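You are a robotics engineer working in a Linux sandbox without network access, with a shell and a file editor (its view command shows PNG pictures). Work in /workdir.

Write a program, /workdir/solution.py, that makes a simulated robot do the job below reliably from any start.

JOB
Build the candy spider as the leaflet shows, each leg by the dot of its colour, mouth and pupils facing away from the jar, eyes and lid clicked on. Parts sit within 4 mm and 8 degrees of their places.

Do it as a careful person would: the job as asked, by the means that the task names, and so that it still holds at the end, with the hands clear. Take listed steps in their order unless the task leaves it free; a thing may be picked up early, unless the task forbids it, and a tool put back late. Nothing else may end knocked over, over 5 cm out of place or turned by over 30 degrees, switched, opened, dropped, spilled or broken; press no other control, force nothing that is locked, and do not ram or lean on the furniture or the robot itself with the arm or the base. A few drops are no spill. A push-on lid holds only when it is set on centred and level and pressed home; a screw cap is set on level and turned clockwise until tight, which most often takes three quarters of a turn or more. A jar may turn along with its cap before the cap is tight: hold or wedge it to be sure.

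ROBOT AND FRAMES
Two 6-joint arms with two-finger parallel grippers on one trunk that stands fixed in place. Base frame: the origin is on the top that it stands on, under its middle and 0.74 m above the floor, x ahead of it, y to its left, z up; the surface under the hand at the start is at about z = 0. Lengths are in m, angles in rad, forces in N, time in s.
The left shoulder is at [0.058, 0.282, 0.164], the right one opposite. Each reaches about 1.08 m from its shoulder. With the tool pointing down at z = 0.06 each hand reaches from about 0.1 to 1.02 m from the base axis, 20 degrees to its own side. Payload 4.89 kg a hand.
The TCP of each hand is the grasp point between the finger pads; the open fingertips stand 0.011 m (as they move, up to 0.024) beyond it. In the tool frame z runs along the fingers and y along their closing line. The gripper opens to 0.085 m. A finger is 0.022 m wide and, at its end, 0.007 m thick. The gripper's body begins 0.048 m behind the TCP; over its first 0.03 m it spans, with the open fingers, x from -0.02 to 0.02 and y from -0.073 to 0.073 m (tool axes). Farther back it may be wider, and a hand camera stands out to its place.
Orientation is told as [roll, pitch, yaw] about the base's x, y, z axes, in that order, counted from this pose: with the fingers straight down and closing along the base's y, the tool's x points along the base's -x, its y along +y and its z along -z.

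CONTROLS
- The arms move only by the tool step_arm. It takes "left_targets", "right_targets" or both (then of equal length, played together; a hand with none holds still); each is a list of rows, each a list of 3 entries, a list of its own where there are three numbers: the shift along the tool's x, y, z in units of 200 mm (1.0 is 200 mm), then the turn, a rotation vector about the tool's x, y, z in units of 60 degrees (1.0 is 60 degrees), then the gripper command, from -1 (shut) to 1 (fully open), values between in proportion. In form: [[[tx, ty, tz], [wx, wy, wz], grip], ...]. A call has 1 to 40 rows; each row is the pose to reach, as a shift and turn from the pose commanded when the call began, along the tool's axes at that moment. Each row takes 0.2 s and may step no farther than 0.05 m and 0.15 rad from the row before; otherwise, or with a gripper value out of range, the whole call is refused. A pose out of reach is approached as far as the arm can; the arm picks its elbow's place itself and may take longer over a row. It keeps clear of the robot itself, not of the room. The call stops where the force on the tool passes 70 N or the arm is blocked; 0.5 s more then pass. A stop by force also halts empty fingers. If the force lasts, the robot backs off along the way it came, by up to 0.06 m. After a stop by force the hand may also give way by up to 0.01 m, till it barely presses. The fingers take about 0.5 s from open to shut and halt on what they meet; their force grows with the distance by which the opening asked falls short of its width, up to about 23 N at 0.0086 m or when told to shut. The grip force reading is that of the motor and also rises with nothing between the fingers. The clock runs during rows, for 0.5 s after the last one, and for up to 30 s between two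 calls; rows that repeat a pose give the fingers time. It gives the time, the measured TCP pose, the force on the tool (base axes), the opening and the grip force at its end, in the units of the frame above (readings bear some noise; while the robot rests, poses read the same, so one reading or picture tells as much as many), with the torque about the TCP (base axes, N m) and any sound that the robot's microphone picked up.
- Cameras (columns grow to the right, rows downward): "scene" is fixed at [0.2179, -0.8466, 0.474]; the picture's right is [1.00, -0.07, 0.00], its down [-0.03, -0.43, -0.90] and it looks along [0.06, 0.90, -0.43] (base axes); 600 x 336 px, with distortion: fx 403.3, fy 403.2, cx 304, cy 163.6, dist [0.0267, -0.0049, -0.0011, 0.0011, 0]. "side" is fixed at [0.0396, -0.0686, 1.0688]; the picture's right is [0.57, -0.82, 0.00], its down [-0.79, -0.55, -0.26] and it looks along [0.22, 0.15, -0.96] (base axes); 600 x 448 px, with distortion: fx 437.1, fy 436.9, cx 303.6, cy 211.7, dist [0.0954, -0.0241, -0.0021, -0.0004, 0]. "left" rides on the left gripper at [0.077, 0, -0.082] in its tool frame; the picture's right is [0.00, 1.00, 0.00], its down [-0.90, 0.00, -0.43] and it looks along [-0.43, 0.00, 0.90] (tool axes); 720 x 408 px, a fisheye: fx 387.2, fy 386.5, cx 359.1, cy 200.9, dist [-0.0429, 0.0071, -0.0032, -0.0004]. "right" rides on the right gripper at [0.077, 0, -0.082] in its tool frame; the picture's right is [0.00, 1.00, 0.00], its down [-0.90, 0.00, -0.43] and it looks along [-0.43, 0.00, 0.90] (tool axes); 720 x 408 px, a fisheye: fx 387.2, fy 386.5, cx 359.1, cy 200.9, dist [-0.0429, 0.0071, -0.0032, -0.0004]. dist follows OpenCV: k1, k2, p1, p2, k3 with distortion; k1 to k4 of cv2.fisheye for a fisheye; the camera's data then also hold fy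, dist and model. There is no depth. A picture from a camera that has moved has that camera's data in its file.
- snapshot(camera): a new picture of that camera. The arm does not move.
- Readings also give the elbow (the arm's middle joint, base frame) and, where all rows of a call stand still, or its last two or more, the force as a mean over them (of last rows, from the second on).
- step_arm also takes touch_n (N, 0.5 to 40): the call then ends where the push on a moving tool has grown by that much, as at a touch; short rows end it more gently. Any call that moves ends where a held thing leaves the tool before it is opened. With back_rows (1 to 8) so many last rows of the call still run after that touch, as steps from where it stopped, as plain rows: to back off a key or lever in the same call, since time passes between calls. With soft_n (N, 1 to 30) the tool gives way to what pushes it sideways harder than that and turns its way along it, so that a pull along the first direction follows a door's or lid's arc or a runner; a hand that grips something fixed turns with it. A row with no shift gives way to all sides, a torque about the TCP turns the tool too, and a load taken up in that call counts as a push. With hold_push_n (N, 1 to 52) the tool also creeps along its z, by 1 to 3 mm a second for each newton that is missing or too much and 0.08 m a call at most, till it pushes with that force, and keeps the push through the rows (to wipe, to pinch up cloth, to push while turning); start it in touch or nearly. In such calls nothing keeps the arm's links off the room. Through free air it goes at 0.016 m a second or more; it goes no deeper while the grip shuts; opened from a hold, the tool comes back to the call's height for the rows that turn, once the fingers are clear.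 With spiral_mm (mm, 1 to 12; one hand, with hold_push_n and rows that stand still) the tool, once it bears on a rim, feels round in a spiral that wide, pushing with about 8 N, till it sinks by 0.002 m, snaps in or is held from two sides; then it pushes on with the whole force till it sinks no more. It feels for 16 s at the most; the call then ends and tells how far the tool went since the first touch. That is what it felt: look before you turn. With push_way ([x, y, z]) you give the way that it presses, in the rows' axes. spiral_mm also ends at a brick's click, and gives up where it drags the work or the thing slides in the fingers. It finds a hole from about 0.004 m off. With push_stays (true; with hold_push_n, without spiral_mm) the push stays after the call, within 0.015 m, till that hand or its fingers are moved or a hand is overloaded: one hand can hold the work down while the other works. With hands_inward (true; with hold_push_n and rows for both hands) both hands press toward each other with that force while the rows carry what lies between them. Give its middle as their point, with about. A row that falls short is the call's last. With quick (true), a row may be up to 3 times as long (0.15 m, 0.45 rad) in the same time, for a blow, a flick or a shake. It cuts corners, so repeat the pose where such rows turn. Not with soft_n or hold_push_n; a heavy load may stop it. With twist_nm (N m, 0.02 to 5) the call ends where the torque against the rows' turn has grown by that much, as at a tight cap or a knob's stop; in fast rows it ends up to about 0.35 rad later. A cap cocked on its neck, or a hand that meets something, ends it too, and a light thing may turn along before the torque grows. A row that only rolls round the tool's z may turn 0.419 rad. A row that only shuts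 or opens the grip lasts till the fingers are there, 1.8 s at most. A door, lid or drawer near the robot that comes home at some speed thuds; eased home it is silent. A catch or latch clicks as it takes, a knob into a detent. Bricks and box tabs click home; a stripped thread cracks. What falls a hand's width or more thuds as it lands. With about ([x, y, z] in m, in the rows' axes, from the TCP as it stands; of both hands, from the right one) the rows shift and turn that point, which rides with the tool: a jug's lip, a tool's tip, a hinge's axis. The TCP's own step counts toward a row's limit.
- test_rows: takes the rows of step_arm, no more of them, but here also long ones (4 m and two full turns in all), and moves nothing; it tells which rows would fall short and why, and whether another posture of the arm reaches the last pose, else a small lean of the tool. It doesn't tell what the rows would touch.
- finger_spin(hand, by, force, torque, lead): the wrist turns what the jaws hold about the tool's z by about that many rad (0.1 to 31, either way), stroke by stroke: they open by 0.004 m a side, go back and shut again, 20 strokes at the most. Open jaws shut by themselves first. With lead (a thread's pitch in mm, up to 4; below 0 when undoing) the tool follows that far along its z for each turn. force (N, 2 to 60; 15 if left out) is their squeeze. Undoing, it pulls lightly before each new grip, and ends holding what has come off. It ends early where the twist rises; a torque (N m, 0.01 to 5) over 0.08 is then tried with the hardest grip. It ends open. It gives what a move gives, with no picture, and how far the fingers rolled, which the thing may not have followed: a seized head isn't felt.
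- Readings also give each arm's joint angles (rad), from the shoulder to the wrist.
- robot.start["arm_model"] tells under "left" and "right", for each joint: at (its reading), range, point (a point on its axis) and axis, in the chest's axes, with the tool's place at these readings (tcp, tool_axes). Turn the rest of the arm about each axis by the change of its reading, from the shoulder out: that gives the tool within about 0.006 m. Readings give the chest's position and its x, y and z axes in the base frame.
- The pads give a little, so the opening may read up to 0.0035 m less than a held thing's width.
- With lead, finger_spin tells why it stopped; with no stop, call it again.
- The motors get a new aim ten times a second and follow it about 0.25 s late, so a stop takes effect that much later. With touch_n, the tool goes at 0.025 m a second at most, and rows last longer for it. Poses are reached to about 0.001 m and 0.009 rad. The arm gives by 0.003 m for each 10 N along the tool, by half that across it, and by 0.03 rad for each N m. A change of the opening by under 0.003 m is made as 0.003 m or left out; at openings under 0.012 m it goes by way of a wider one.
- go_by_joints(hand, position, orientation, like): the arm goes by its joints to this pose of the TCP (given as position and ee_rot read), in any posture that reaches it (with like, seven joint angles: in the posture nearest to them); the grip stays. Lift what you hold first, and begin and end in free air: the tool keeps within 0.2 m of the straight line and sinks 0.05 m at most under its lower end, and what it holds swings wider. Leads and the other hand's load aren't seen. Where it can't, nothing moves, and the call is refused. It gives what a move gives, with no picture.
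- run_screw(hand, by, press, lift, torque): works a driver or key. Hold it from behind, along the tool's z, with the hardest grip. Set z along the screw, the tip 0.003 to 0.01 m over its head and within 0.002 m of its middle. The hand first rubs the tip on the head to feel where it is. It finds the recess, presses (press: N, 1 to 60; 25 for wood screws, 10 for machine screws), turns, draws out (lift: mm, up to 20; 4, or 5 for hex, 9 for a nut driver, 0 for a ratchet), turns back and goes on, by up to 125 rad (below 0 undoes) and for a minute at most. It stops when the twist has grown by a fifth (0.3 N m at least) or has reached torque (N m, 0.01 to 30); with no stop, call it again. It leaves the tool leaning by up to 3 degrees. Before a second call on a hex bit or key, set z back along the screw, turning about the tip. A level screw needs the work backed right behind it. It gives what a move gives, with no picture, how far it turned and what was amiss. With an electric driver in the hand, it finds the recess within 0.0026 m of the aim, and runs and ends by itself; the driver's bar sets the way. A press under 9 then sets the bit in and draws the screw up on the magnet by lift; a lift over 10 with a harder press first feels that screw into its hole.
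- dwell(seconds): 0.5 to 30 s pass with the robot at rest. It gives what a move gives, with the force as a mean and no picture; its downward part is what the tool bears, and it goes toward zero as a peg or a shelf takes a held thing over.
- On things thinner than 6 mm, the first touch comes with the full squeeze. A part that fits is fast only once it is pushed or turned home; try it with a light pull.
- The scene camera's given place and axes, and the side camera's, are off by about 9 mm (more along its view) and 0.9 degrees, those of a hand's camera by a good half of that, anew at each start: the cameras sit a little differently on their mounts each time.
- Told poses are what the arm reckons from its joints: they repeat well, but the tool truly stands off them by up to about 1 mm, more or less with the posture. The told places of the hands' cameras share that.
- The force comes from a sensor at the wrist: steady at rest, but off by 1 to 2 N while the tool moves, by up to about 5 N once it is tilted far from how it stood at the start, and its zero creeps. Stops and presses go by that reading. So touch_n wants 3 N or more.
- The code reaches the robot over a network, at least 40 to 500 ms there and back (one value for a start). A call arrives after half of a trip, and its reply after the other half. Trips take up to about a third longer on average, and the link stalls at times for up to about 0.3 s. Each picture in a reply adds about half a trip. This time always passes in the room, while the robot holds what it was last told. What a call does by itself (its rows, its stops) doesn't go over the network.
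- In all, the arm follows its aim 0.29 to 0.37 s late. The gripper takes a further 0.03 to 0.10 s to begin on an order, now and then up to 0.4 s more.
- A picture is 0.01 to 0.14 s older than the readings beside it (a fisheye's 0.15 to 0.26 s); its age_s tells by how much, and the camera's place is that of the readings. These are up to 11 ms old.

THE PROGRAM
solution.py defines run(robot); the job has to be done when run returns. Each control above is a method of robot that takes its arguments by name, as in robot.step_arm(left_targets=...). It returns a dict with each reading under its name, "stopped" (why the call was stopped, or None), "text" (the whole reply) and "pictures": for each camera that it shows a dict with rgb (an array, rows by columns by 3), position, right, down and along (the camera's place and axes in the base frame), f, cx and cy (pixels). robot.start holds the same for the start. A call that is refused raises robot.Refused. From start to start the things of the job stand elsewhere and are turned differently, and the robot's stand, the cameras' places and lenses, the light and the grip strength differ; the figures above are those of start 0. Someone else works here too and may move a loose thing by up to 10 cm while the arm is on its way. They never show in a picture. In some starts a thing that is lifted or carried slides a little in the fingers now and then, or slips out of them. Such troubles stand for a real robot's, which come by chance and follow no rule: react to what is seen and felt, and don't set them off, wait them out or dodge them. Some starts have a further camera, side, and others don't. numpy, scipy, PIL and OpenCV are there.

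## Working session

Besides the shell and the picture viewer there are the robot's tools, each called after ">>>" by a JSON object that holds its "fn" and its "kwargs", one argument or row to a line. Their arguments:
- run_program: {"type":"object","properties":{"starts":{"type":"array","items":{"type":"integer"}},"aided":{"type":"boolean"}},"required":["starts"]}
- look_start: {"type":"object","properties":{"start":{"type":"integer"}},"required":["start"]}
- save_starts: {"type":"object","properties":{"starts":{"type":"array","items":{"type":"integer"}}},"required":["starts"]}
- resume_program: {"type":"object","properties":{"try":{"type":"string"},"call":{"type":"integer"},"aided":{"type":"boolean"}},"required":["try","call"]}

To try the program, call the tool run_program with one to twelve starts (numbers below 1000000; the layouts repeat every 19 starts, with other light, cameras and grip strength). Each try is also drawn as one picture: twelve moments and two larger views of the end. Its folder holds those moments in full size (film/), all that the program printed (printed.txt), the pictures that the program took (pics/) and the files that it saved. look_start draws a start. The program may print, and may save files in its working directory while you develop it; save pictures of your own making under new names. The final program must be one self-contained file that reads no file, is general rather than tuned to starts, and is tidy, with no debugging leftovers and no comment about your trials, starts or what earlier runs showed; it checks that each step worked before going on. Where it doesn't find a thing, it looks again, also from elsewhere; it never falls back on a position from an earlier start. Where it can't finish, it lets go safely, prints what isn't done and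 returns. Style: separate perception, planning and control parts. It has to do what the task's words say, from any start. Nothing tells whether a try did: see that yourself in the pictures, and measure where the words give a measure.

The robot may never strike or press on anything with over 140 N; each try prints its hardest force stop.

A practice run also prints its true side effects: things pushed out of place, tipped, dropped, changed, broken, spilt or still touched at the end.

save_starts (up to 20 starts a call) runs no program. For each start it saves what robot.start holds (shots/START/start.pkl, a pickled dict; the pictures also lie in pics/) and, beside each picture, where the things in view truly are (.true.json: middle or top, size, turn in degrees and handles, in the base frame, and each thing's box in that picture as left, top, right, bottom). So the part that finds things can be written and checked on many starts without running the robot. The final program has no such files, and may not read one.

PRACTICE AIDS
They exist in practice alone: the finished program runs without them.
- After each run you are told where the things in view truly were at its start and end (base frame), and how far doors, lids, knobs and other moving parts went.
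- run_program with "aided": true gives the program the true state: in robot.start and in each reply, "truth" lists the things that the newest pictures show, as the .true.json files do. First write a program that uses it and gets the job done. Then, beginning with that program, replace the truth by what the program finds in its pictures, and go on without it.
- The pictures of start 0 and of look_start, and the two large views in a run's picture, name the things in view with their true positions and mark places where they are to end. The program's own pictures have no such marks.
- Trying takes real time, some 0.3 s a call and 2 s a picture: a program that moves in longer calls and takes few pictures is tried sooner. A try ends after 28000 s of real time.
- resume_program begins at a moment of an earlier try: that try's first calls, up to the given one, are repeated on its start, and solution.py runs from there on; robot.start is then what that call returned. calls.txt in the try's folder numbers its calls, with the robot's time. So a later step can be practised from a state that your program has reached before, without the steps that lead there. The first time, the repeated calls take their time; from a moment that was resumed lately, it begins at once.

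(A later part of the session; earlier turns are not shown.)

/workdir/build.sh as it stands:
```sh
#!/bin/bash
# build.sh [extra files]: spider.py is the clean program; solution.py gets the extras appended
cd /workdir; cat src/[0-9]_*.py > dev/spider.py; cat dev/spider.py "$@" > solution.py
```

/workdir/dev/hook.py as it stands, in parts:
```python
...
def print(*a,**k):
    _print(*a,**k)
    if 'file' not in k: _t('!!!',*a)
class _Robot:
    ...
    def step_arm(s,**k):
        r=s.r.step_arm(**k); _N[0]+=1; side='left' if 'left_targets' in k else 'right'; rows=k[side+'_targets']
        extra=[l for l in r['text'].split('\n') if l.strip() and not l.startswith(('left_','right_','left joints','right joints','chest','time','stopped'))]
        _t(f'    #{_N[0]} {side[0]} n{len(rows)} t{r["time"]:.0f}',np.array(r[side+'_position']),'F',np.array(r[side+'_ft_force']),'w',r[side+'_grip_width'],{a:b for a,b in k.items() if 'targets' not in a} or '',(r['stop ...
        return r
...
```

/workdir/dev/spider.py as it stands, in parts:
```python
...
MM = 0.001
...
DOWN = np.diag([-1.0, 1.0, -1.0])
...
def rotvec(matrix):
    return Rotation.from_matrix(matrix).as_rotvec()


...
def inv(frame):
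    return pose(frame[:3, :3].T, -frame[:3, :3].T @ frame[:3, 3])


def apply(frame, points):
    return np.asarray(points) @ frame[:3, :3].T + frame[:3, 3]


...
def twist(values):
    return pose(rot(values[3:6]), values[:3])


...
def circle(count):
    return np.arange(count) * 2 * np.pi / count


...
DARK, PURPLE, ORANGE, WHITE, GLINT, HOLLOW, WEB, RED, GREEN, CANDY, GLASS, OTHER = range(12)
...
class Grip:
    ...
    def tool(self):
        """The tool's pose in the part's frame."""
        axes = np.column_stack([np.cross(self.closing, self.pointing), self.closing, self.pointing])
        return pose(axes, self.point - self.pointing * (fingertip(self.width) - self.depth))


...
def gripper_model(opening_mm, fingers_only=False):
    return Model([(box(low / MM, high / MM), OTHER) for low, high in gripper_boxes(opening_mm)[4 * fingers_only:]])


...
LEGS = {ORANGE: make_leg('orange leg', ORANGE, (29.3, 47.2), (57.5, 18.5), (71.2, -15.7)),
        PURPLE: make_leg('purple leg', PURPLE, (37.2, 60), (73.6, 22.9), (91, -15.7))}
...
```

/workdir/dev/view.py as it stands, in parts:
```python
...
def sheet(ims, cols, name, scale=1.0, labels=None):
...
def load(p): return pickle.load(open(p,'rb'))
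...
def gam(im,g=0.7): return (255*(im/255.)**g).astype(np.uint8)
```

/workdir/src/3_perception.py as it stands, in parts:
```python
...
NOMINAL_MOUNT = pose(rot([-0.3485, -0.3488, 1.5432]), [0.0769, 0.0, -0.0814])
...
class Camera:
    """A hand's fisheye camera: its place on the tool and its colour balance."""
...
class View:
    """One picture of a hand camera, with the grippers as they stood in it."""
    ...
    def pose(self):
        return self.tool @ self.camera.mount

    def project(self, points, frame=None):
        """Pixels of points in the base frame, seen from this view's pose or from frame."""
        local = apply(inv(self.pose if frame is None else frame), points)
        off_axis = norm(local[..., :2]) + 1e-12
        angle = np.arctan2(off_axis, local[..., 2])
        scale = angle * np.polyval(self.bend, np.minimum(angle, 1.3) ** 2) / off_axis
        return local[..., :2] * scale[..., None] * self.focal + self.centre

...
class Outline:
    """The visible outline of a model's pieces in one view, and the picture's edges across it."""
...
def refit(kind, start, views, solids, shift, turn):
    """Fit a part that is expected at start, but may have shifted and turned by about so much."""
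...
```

```bash
cd /workdir && cat dev/dims.py; ./py - <<'EOF'
import json,glob
t=json.load(open(glob.glob('/workdir/shots/*/pics/*side*.true.json')[0]))
for x in (t if isinstance(t,list) else t['things']): print({k:v for k,v in x.items() if k!='box'})
EOF
```

```text
from data import *; import time, sys
DATA={}
def gather(name):
    out=[]
    for s in SETS:
        V=calibrated(s); T=truth_things(V)
        body=[t for t in T if t.kind is BODY][0]; board=shifted(body.pose,-Z*body.pose[2,3])
        fixed=[(m,board) for m in STANDS]
        if name=='body':
            for side in SIDES: out.append((body.pose,[v for v in V if v.tag=='cal' and v.side==side][::2],[(t.kind.model,t.pose) for t in T if t is not body]))
            continue
        for tag in sorted({v.tag for v in V if isinstance(v.tag,tuple) and v.tag[0]==name}):
            vs=[v for v in V if v.tag==tag]; th=min(T,key=lambda t:norm(t.middle-tag[1]))
            if th.t['tilt']: continue
            P=th.pose.copy()
            if 'leg' in name: P[:3,3]=apply(board,[-0.09,0.184*np.sign(tag[1][1]),0.026])
            elif name=='head': P[2,3]=round(th.t['foot_top_z'][0]/0.006)*0.006+0.015
            else: P[2,3]=round(th.t['foot_top_z'][0]/0.006)*0.006
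            out.append((P,vs,fixed+[(t.kind.model,t.pose) for t in T if t is not th]))
    return out
def fit_dims(name,make,p0,rounds=4,free=(0,1,5),prior=1.0):
    D=gather(name); keys=list(p0); x=np.array([p0[k] for k in keys],float); x0=x.copy(); poses=[d[0] for d in D]
    for it in range(rounds):
        model=Model(make(dict(zip(keys,x)))); M=[]; sup=[]
        for i,(P,vs,solids) in enumerate(D):
            sl=np.array([1e-5]*6); sl[list(free)]=[0.7*MM if j<3 else 0.02 for j in free]
            if free: poses[i]=fit_edges(model,P,vs,solids,sl).pose
            for v in vs:
                o=Outline(v,model,poses[i],solids,6); 
                if not len(o.points): continue
                off,tr=o.match(np.zeros(len(o.points)),3.0 if it<1 else 1.5); off,tr=o.match(off,1.0); sup.append(tr.mean())
                M.append((v,poses[i],o.pieces,o.normals,((o.pixels*o.normals).sum(1)+off),np.sqrt(tr)))
        def res(x):
            pcs=make(dict(zip(keys,x))); r=[]
            allc=np.vstack([c for c,_ in pcs])*MM; own=np.concatenate([[j]*len(c) for j,(c,_) in enumerate(pcs)])
            for v,P,pieces,n,d,w in M:
                px=v.project(apply(P,allc)); s=np.where(pieces[:,None]==own,n@px.T,-1e9).max(1); r.append((s-d)*w)
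            return np.concatenate(r+[(x-x0)*prior])
        x=least_squares(res,x,loss='soft_l1',f_scale=0.5,max_nfev=6,diff_step=None,x_scale=1).x
        print(name,it,'support',np.mean(sup).round(3),'rms',res(x).std().round(2),{k:round(float(a),2) for k,a in zip(keys,x)},flush=True)
    return model,D,poses
def leg(colour):
    def make(p):
        J=[np.array([0,0,p['z0']]),np.array([p['ku'],0,p['kz']]),np.array([p['bu'],0,p['bz']]),np.array([p['fu'],0,p['fz']])]
        pcs=[(box((-3.7,-3.7,-15),(3.7,3.7,0)),DARK),(lathe([(p['cr'],0),(p['cr'],p['ch']),(p['cr']*.75,p['ch']+p['cd']*.66),(p['cr']*.3,p['ch']+p['cd']*.95)],sides=16),DARK),
          (lathe([(p['kr']-.6,-p['kw']),(p['kr'],.6-p['kw']),(p['kr'],p['kw']-.6),(p['kr']-.6,p['kw'])],J[1],Y),colour),(ball(J[3],p['r2']),colour),(ball(J[2],p['r1']),colour)]
        for i,(a,b) in enumerate(zip(J,J[1:])):
            u=unit(b-a); m=a+(b-a)*p[f'm{i}']/40; h=p['h']*u; r=p[f'r{i}']
            pcs+=[(rod(a,m-h,r),colour),(rod(m+h,b,r),colour),(rod(m-h,m+h,r+p['e']),DARK)]
        return pcs
    return make
if __name__=='__main__':
    base=dict(z0=12,cr=6,ch=12,cd=5.8,kr=10.3,kw=6,r0=4.7,r1=4.7,r2=4.7,e=0.2,h=2.8,m0=22,m1=21,m2=22)
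    if sys.argv[1]=='o': fit_dims('orange leg',leg(ORANGE),dict(base,ku=28,kz=47,bu=57,bz=18.5,fu=71,fz=-15.5),free=(0,5))
    if sys.argv[1]=='p': fit_dims('purple leg',leg(PURPLE),dict(base,ku=37,kz=59.6,bu=73.5,bz=23,fu=90.8,fz=-15.8),free=(0,5))
{'name': 'spider body', 'centre': [0.318, -0.06, 0.017], 'size': [0.102, 0.207, 0.022], 'yaw': -90.0, 'tilt': 0, 'foot_top_z': [0.006, 0.028]}
{'name': 'long spider leg', 'centre': [0.214, 0.17, 0.051], 'size': [0.104, 0.014, 0.092], 'yaw': 90.0, 'tilt': 0, 'foot_top_z': [0.004, 0.097]}
{'name': 'short spider leg', 'centre': [0.214, -0.28, 0.044], 'size': [0.084, 0.014, 0.079], 'yaw': -90.0, 'tilt': 0, 'foot_top_z': [0.004, 0.084]}
{'name': 'short spider leg', 'centre': [0.274, -0.28, 0.044], 'size': [0.084, 0.014, 0.079], 'yaw': -90.0, 'tilt': 0, 'foot_top_z': [0.004, 0.084]}
{'name': 'long spider leg', 'centre': [0.274, 0.17, 0.051], 'size': [0.104, 0.014, 0.092], 'yaw': 90.0, 'tilt': 0, 'foot_top_z': [0.004, 0.097]}
{'name': 'long spider leg', 'centre': [0.334, 0.17, 0.051], 'size': [0.104, 0.014, 0.092], 'yaw': 90.0, 'tilt': 0, 'foot_top_z': [0.004, 0.097]}
{'name': 'short spider leg', 'centre': [0.334, -0.28, 0.044], 'size': [0.084, 0.014, 0.079], 'yaw': -90.0, 'tilt': 0, 'foot_top_z': [0.004, 0.084]}
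{'name': 'short spider leg', 'centre': [0.394, -0.28, 0.044], 'size': [0.084, 0.014, 0.079], 'yaw': -90.0, 'tilt': 0, 'foot_top_z': [0.004, 0.084]}
{'name': 'long spider leg', 'centre': [0.394, 0.17, 0.051], 'size': [0.104, 0.014, 0.092], 'yaw': 90.0, 'tilt': 0, 'foot_top_z': [0.004, 0.097]}
{'name': 'spider head', 'centre': [0.153, 0.25, 0.034], 'size': [0.048, 0.048, 0.068], 'yaw': -41.0, 'tilt': 0, 'foot_top_z': [0.0, 0.068]}
{'name': 'globe jar', 'centre': [0.415, -0.442, 0.044], 'size': [0.058, 0.058, 0.076], 'yaw': -108.0, 'tilt': 0, 'foot_top_z': [0.006, 0.082]}
{'name': 'googly eye', 'centre': [0.344, 0.342, 0.017], 'size': [0.022, 0.022, 0.022], 'yaw': 132.0, 'tilt': 0, 'foot_top_z': [0.006, 0.028]}
{'name': 'googly eye', 'centre': [0.457, 0.323, 0.017], 'size': [0.022, 0.022, 0.022], 'yaw': -97.0, 'tilt': 0, 'foot_top_z': [0.006, 0.028]}
{'name': 'cobweb lid', 'centre': [0.265, -0.436, 0.014], 'size': [0.046, 0.046, 0.015], 'yaw': 14.0, 'tilt': 0, 'foot_top_z': [0.006, 0.021]}
{'name': 'candy spider leaflet', 'centre': [0.594, -0.06, 0.133], 'size': [0.42, 0.193, 0.265], 'yaw': -90.0, 'tilt': 0, 'foot_top_z': [0.0, 0.265]}
{'name': 'spider board', 'centre': [0.324, -0.06, 0.014], 'size': [0.86, 0.32, 0.028], 'yaw': -90.0, 'tilt': 0, 'foot_top_z': [0.0, 0.028]}
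```

```bash
cd /workdir && cat > dev/held.py <<'EOF'
from data import *
L=pickle.load(open('/workdir/runs/007_start1/log.pkl','rb'))
cams={'left':Camera(),'right':Camera()}
def mk(e):
    pic=dict(e['pic'])
    if pic['rgb'].ndim<3: pic['rgb']=cv2.imdecode(pic['rgb'],1)
    c=cams[e['side']]; c.balance=np.ones(3,np.float32)
    v=View(pic,c,e['tool'],[(gripper_model(round(e['width']/MM),True),e['tool'])]); v.e=e; return v
EOF
./py - <<'EOF'
from held import *
for i in list(range(26,45)):
    e=L[i]; print(i,e['tag'],e['side'],e['tool'][:3,3],e['width'],type(e.get('other')), None if e.get('mount') is None else e['mount'][:3,3])
print(L[28]['other'])
sheet([gam(mk(L[i]).rgb,0.8) for i in (28,29,30,31,32,37)],2,'o',1,[28,29,30,31,32,37])
EOF
```

```text
26 short_grip right [ 0.3838 -0.2216  0.0834] 0.012 <class 'numpy.ndarray'> [ 0.0796 -0.0005 -0.0827]
27 short_own right [ 0.3998 -0.02    0.1992] 0.012 <class 'numpy.ndarray'> [ 0.0796 -0.0005 -0.0827]
28 short left [0.3993 0.091  0.223 ] 0.0852 <class 'numpy.ndarray'> [ 0.0701  0.0006 -0.0805]
29 short left [0.3993 0.091  0.223 ] 0.0852 <class 'numpy.ndarray'> [ 0.0701  0.0006 -0.0805]
30 short left [0.3993 0.091  0.223 ] 0.0852 <class 'numpy.ndarray'> [ 0.0701  0.0006 -0.0805]
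31 short left [0.3993 0.091  0.223 ] 0.0852 <class 'numpy.ndarray'> [ 0.0701  0.0006 -0.0805]
32 short left [0.3993 0.091  0.223 ] 0.0852 <class 'numpy.ndarray'> [ 0.0701  0.0006 -0.0805]
33 short_after right [ 0.3835 -0.2222  0.1846] 0.0316 <class 'numpy.ndarray'> [ 0.0796 -0.0005 -0.0827]
34 long_pre right [0.3848 0.2048 0.0962] 0.0316 <class 'numpy.ndarray'> [ 0.0796 -0.0005 -0.0827]
35 long_grip right [0.3847 0.2048 0.0964] 0.012 <class 'numpy.ndarray'> [ 0.0796 -0.0005 -0.0827]
36 long_own right [ 0.4009 -0.0202  0.2002] 0.012 <class 'numpy.ndarray'> [ 0.0796 -0.0005 -0.0827]
37 long left [0.4    0.0901 0.2233] 0.0852 <class 'numpy.ndarray'> [ 0.0701  0.0006 -0.0805]
38 long left [0.4    0.0901 0.2233] 0.0852 <class 'numpy.ndarray'> [ 0.0701  0.0006 -0.0805]
39 long left [0.4    0.0901 0.2233] 0.0852 <class 'numpy.ndarray'> [ 0.0701  0.0006 -0.0805]
40 long left [0.4    0.0901 0.2233] 0.0852 <class 'numpy.ndarray'> [ 0.0701  0.0006 -0.0805]
41 long left [0.4    0.0901 0.2233] 0.0852 <class 'numpy.ndarray'> [ 0.0701  0.0006 -0.0805]
42 long_after right [0.3846 0.2045 0.1956] 0.0324 <class 'numpy.ndarray'> [ 0.0796 -0.0005 -0.0827]
43 head_pre right [0.238  0.3091 0.2056] 0.0704 <class 'numpy.ndarray'> [ 0.0796 -0.0005 -0.0827]
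44 head_grip right [0.238  0.3091 0.2055] 0.0 <class 'numpy.ndarray'> [ 0.0796 -0.0005 -0.0827]
[[-1.     -0.003  -0.005   0.3998]
 [-0.003   1.      0.002  -0.02  ]
 [ 0.005   0.002  -1.      0.1992]
 [ 0.      0.      0.      1.    ]]
```

View /workdir/v/o.png

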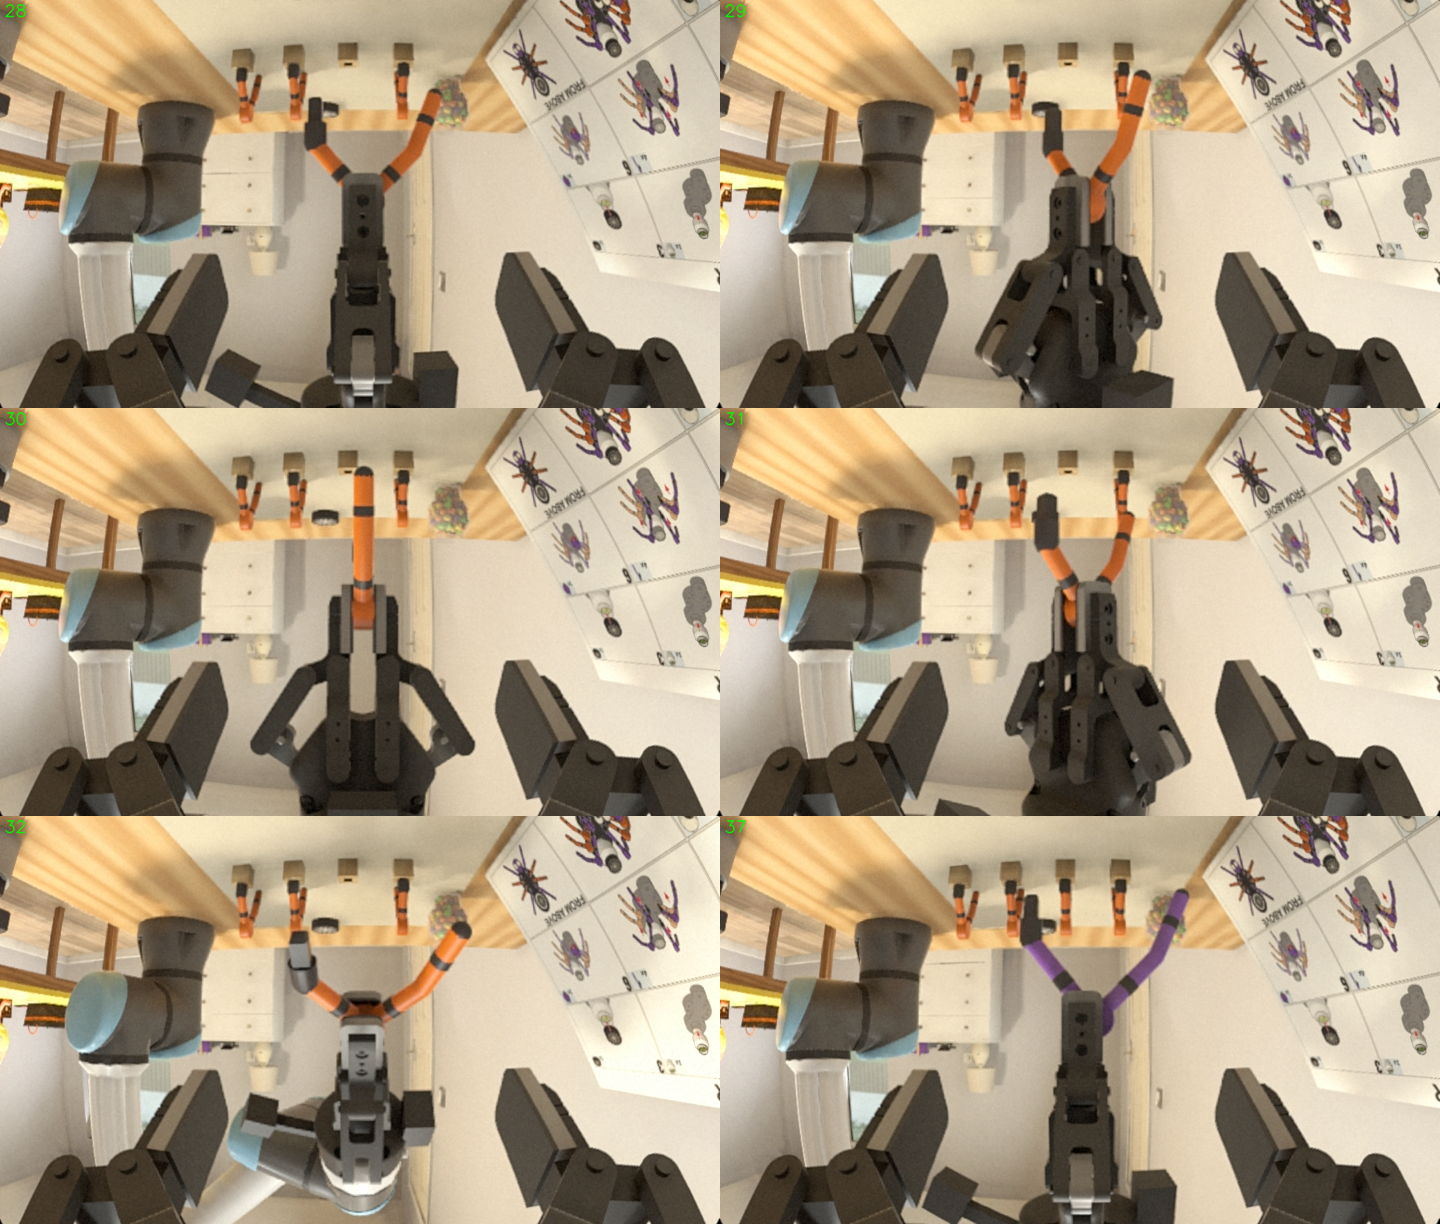

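```bash
cd /workdir && cat >> dev/held.py <<'EOF'
cams['left'].mount=NOMINAL_MOUNT@twist(np.r_[np.array([0.62,5.74,3.71])*MM,np.radians([-0.489,-0.415,0.259])])
cams['right'].mount=NOMINAL_MOUNT@twist(np.r_[np.array([-0.51,-1.93,-2.31])*MM,np.radians([-0.521,0.129,-0.556])])
def held_views(idx):
    out=[]
    for i in idx:
        v=mk(L[i]); O=L[i]['other']; v.tool=inv(O)@v.tool; v.grippers=[(gripper_model(85,True),v.tool),(gripper_model(12),np.eye(4))]
        c=np.median(v.rgb[250:300,250:470].reshape(-1,3),0); out.append(v)
    for c in cams.values(): c.balance=np.array([1.05,1.02,0.93],np.float32)
    return out
def zoom(v,model,T,at,r=40,size=480,draw=True):
    c=v.project(apply(T,at)); k=size/(2*r)
    M=np.array([[k,0,(r-c[0])*k],[0,k,(r-c[1])*k]]); im=cv2.warpAffine(gam(v.rgb,0.6),M,(size,size),flags=cv2.INTER_CUBIC)
    if draw:
        o=Outline(v,model,T,[],3)
        for p in o.pixels@M[:,:2].T+M[:,2]: cv2.circle(im,tuple(p.round().astype(int)),1,(0,255,0),-1)
    return im
EOF
./py - <<'EOF'
from held import *
print(cams['left'].mount[:3,3],L[28]['mount'][:3,3])
ims=[]
for kind,idx in ((LEGS[ORANGE],range(28,33)),(LEGS[PURPLE],range(37,42))):
    V=held_views(idx)
    best=max((refit(kind,inv(g.tool()),V[:1],[],4*MM,0.08) for g in (kind.grips[0],kind.grips[5])),key=lambda f:f.support)
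    for v in V[:1]+V[1:2]+V[3:5]:
        f=refit(kind,best.pose,[v],[],2*MM,0.03); print(f.support,(f.pose-best.pose)[:3,3]*1000)
        ims.append(zoom(v,kind.model,f.pose,np.array([0.005,0,0.006]),r=50,size=400))
sheet(ims,4,'o')
EOF
```

```text
[ 0.0701  0.0006 -0.0805] [ 0.0701  0.0006 -0.0805]
0.6645572021095828 [-0.0309 -0.6945 -0.029 ]
0.6281616473225844 [ 1.138   4.0766 -0.2999]
0.6253235326038314 [-4.1311  1.3156 -0.181 ]
0.5657681498243794 [ 0.5824  3.2649 -2.351 ]
0.7505455107323772 [ 0.0338  0.1943 -0.0373]
0.6748141177619272 [-0.1601  3.9218 -0.2418]
0.6715238988211368 [-2.8682  2.0537 -0.6852]
0.613966089769102 [ 0.4557  3.1733 -2.6465]
```

View /workdir/v/o.png

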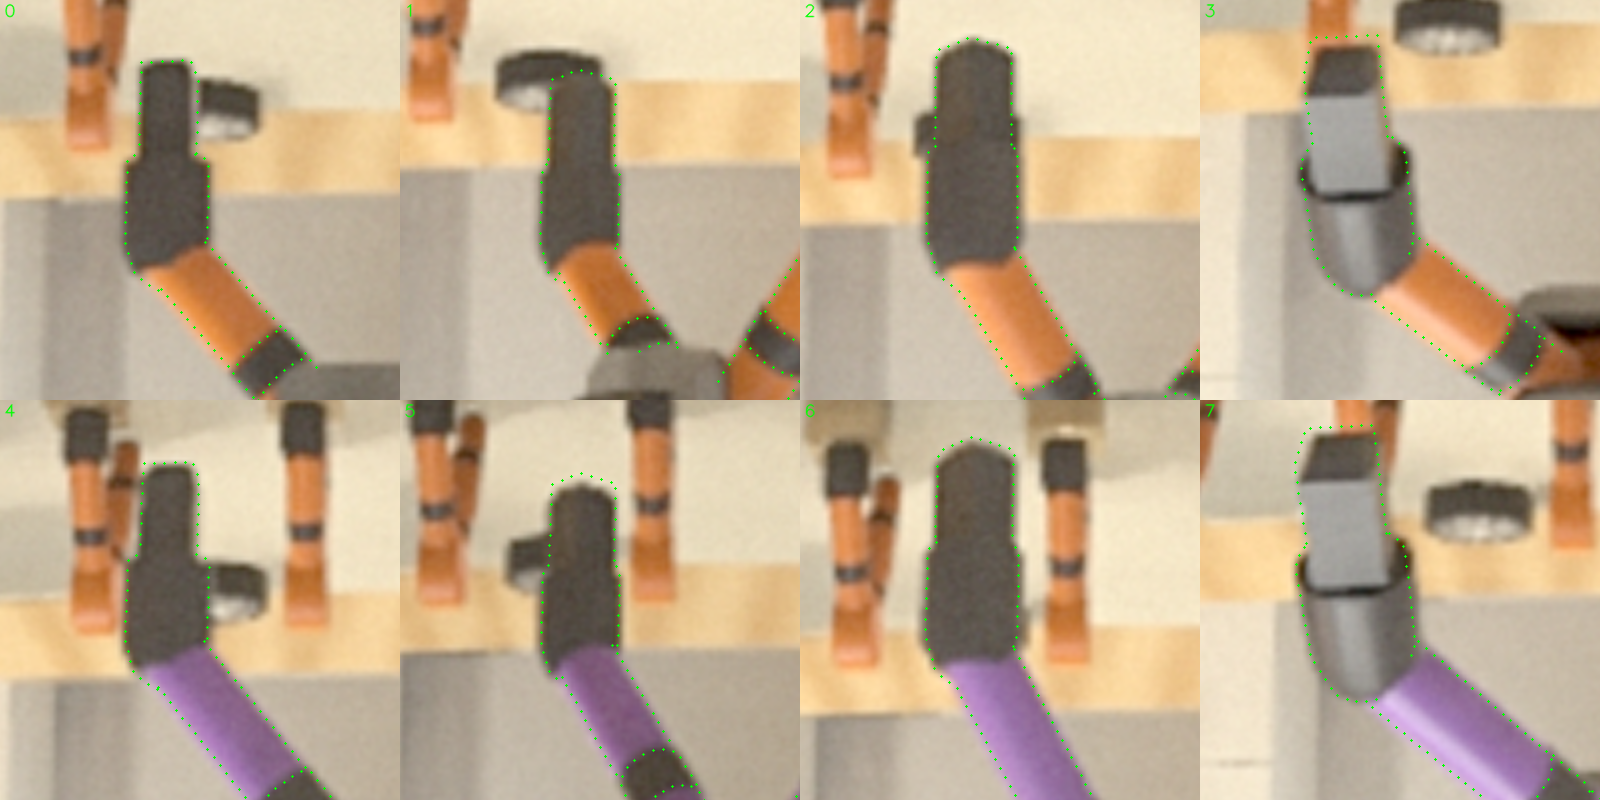

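```bash
cd /workdir && sed -n 205,216p runs/015_start1/calls.txt | cut -c1-150; cat > dev/exp2.py <<'EOF'

def run(robot):
    np.set_printoptions(linewidth=200,suppress=True,precision=2)
    f=open('trace.txt','w')
    r=robot.start
    def state(r): return pose(Rotation.from_euler('xyz', r['right_ee_rot']).as_matrix() @ DOWN, r['right_position'])
    T0=state(r); R=T0[:3,:3]; cmd=np.zeros(3)
    def step(d,n=2,tag='',hold=1,**k):
        nonlocal cmd
        rows=[[(R.T@np.array(d)*MM*(i+1)/n/0.2).tolist(),[0,0,0],-1] for i in range(n)]; rows+=rows[-1:]*hold
        r=robot.step_arm(right_targets=rows,**k); cmd=cmd+d; T=state(r)
        print(tag,'cmd',cmd,'pos',(T[:3,3]-T0[:3,3])*1000,'err',(T[:3,3]-T0[:3,3])*1000-cmd,'rot',rotvec(T[:3,:3]@R.T)*1000,'F',np.array(r['right_ft_force']),r['right_joint angles'] if 'right_joint angles' in r else '',file=f,flush=True)
        return r
    step((0,0,10),2)
    for ax in np.eye(3):
        for s in (1,-1):
            for i in range(10): step(ax*s*0.3,1)
        print(file=f)
    for i in range(3):
        for j in range(4): step((0,0,5),2,'up')
        for j in range(4): step((0,0,-5),3,'down')
    print(file=f)
    for i in range(6):
        step((0,0,10),2,'up'); step((0.3,0,-10),4,'down')
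    print(file=f)
    for i in range(6):
        step((0,0,10),2,'up'); step((0,0.3,-10),4,'down')
EOF
./build.sh dev/exp2.py
```

```text
205 444.2 s step_arm
206 446.1 s step_arm
207 448.7 s step_arm
208 456.3 s step_arm
209 456.6 s snapshot
210 456.9 s snapshot
211 457.2 s snapshot
212 458.9 s step_arm
213 459.2 s snapshot
214 459.5 s snapshot
215 461.8 s step_arm
216 462.0 s snapshot
```

>>> {"fn": "resume_program", "kwargs": {
  "try": "015_start1",
  "call": 208,
  "aided": true
}}

```text
start 1: the program ran to its end; ended at 615 s after 109 calls; force stops 0; side effects: spider short is still touched; picture: runs/016_start1/film.png
truly, at the start (base frame, m): spider body middle [0.368, -0.01, 0.017], turned -90.0 degrees; long spider leg middle [0.264, 0.22, 0.051], turned 90.0 degrees; short spider leg middle [0.264, -0.23, 0.044], turned -90.0 degrees; short spider leg middle [0.324, -0.23, 0.044], turned -90.0 degrees; long spider leg middle [0.324, 0.22, 0.051], turned 90.0 degrees; long spider leg middle [0.384, 0.22, 0.051], turned 90.0 degrees; short spider leg middle [0.384, -0.23, 0.044], turned -90.0 degrees; short spider leg middle [0.444, -0.23, 0.044], turned -90.0 degrees; long spider leg middle [0.444, 0.22, 0.051], turned 90.0 degrees; spider head middle [0.222, 0.32, 0.04], turned 91.0 degrees; globe jar middle [0.514, -0.291, 0.044], turned 14.0 degrees; googly eye middle [0.39, 0.412, 0.017], turned 73.0 degrees; googly eye middle [0.531, 0.327, 0.017], turned 179.0 degrees; cobweb lid middle [0.338, -0.415, 0.014], turned 50.0 degrees; candy spider leaflet middle [0.644, -0.01, 0.133], turned -90.0 degrees; spider board middle [0.374, -0.01, 0.014], turned -90.0 degrees
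truly, at the end (base frame, m): spider body middle [0.369, -0.01, 0.017], turned -90.0 degrees; long spider leg middle [0.264, 0.22, 0.051], turned 90.0 degrees; short spider leg middle [0.264, -0.23, 0.044], turned -90.0 degrees; short spider leg middle [0.379, -0.079, 0.081], turned -73.0 degrees; long spider leg middle [0.324, 0.22, 0.051], turned 90.0 degrees; long spider leg middle [0.384, 0.22, 0.051], turned 90.0 degrees; short spider leg middle [0.384, -0.23, 0.044], turned -90.0 degrees; short spider leg middle [0.444, -0.23, 0.044], turned -90.0 degrees; long spider leg middle [0.444, 0.22, 0.051], turned 90.0 degrees; spider head middle [0.222, 0.32, 0.04], turned 91.0 degrees; globe jar middle [0.432, -0.01, 0.05], turned -142.0 degrees; googly eye middle [0.39, 0.412, 0.017], turned 73.0 degrees; googly eye middle [0.531, 0.327, 0.017], turned 179.0 degrees; cobweb lid middle [0.432, -0.01, 0.086], turned 16.0 degrees; spider board middle [0.374, -0.01, 0.014], turned -90.0 degrees; candy spider leaflet middle [0.644, -0.01, 0.133], turned -90.0 degrees
```

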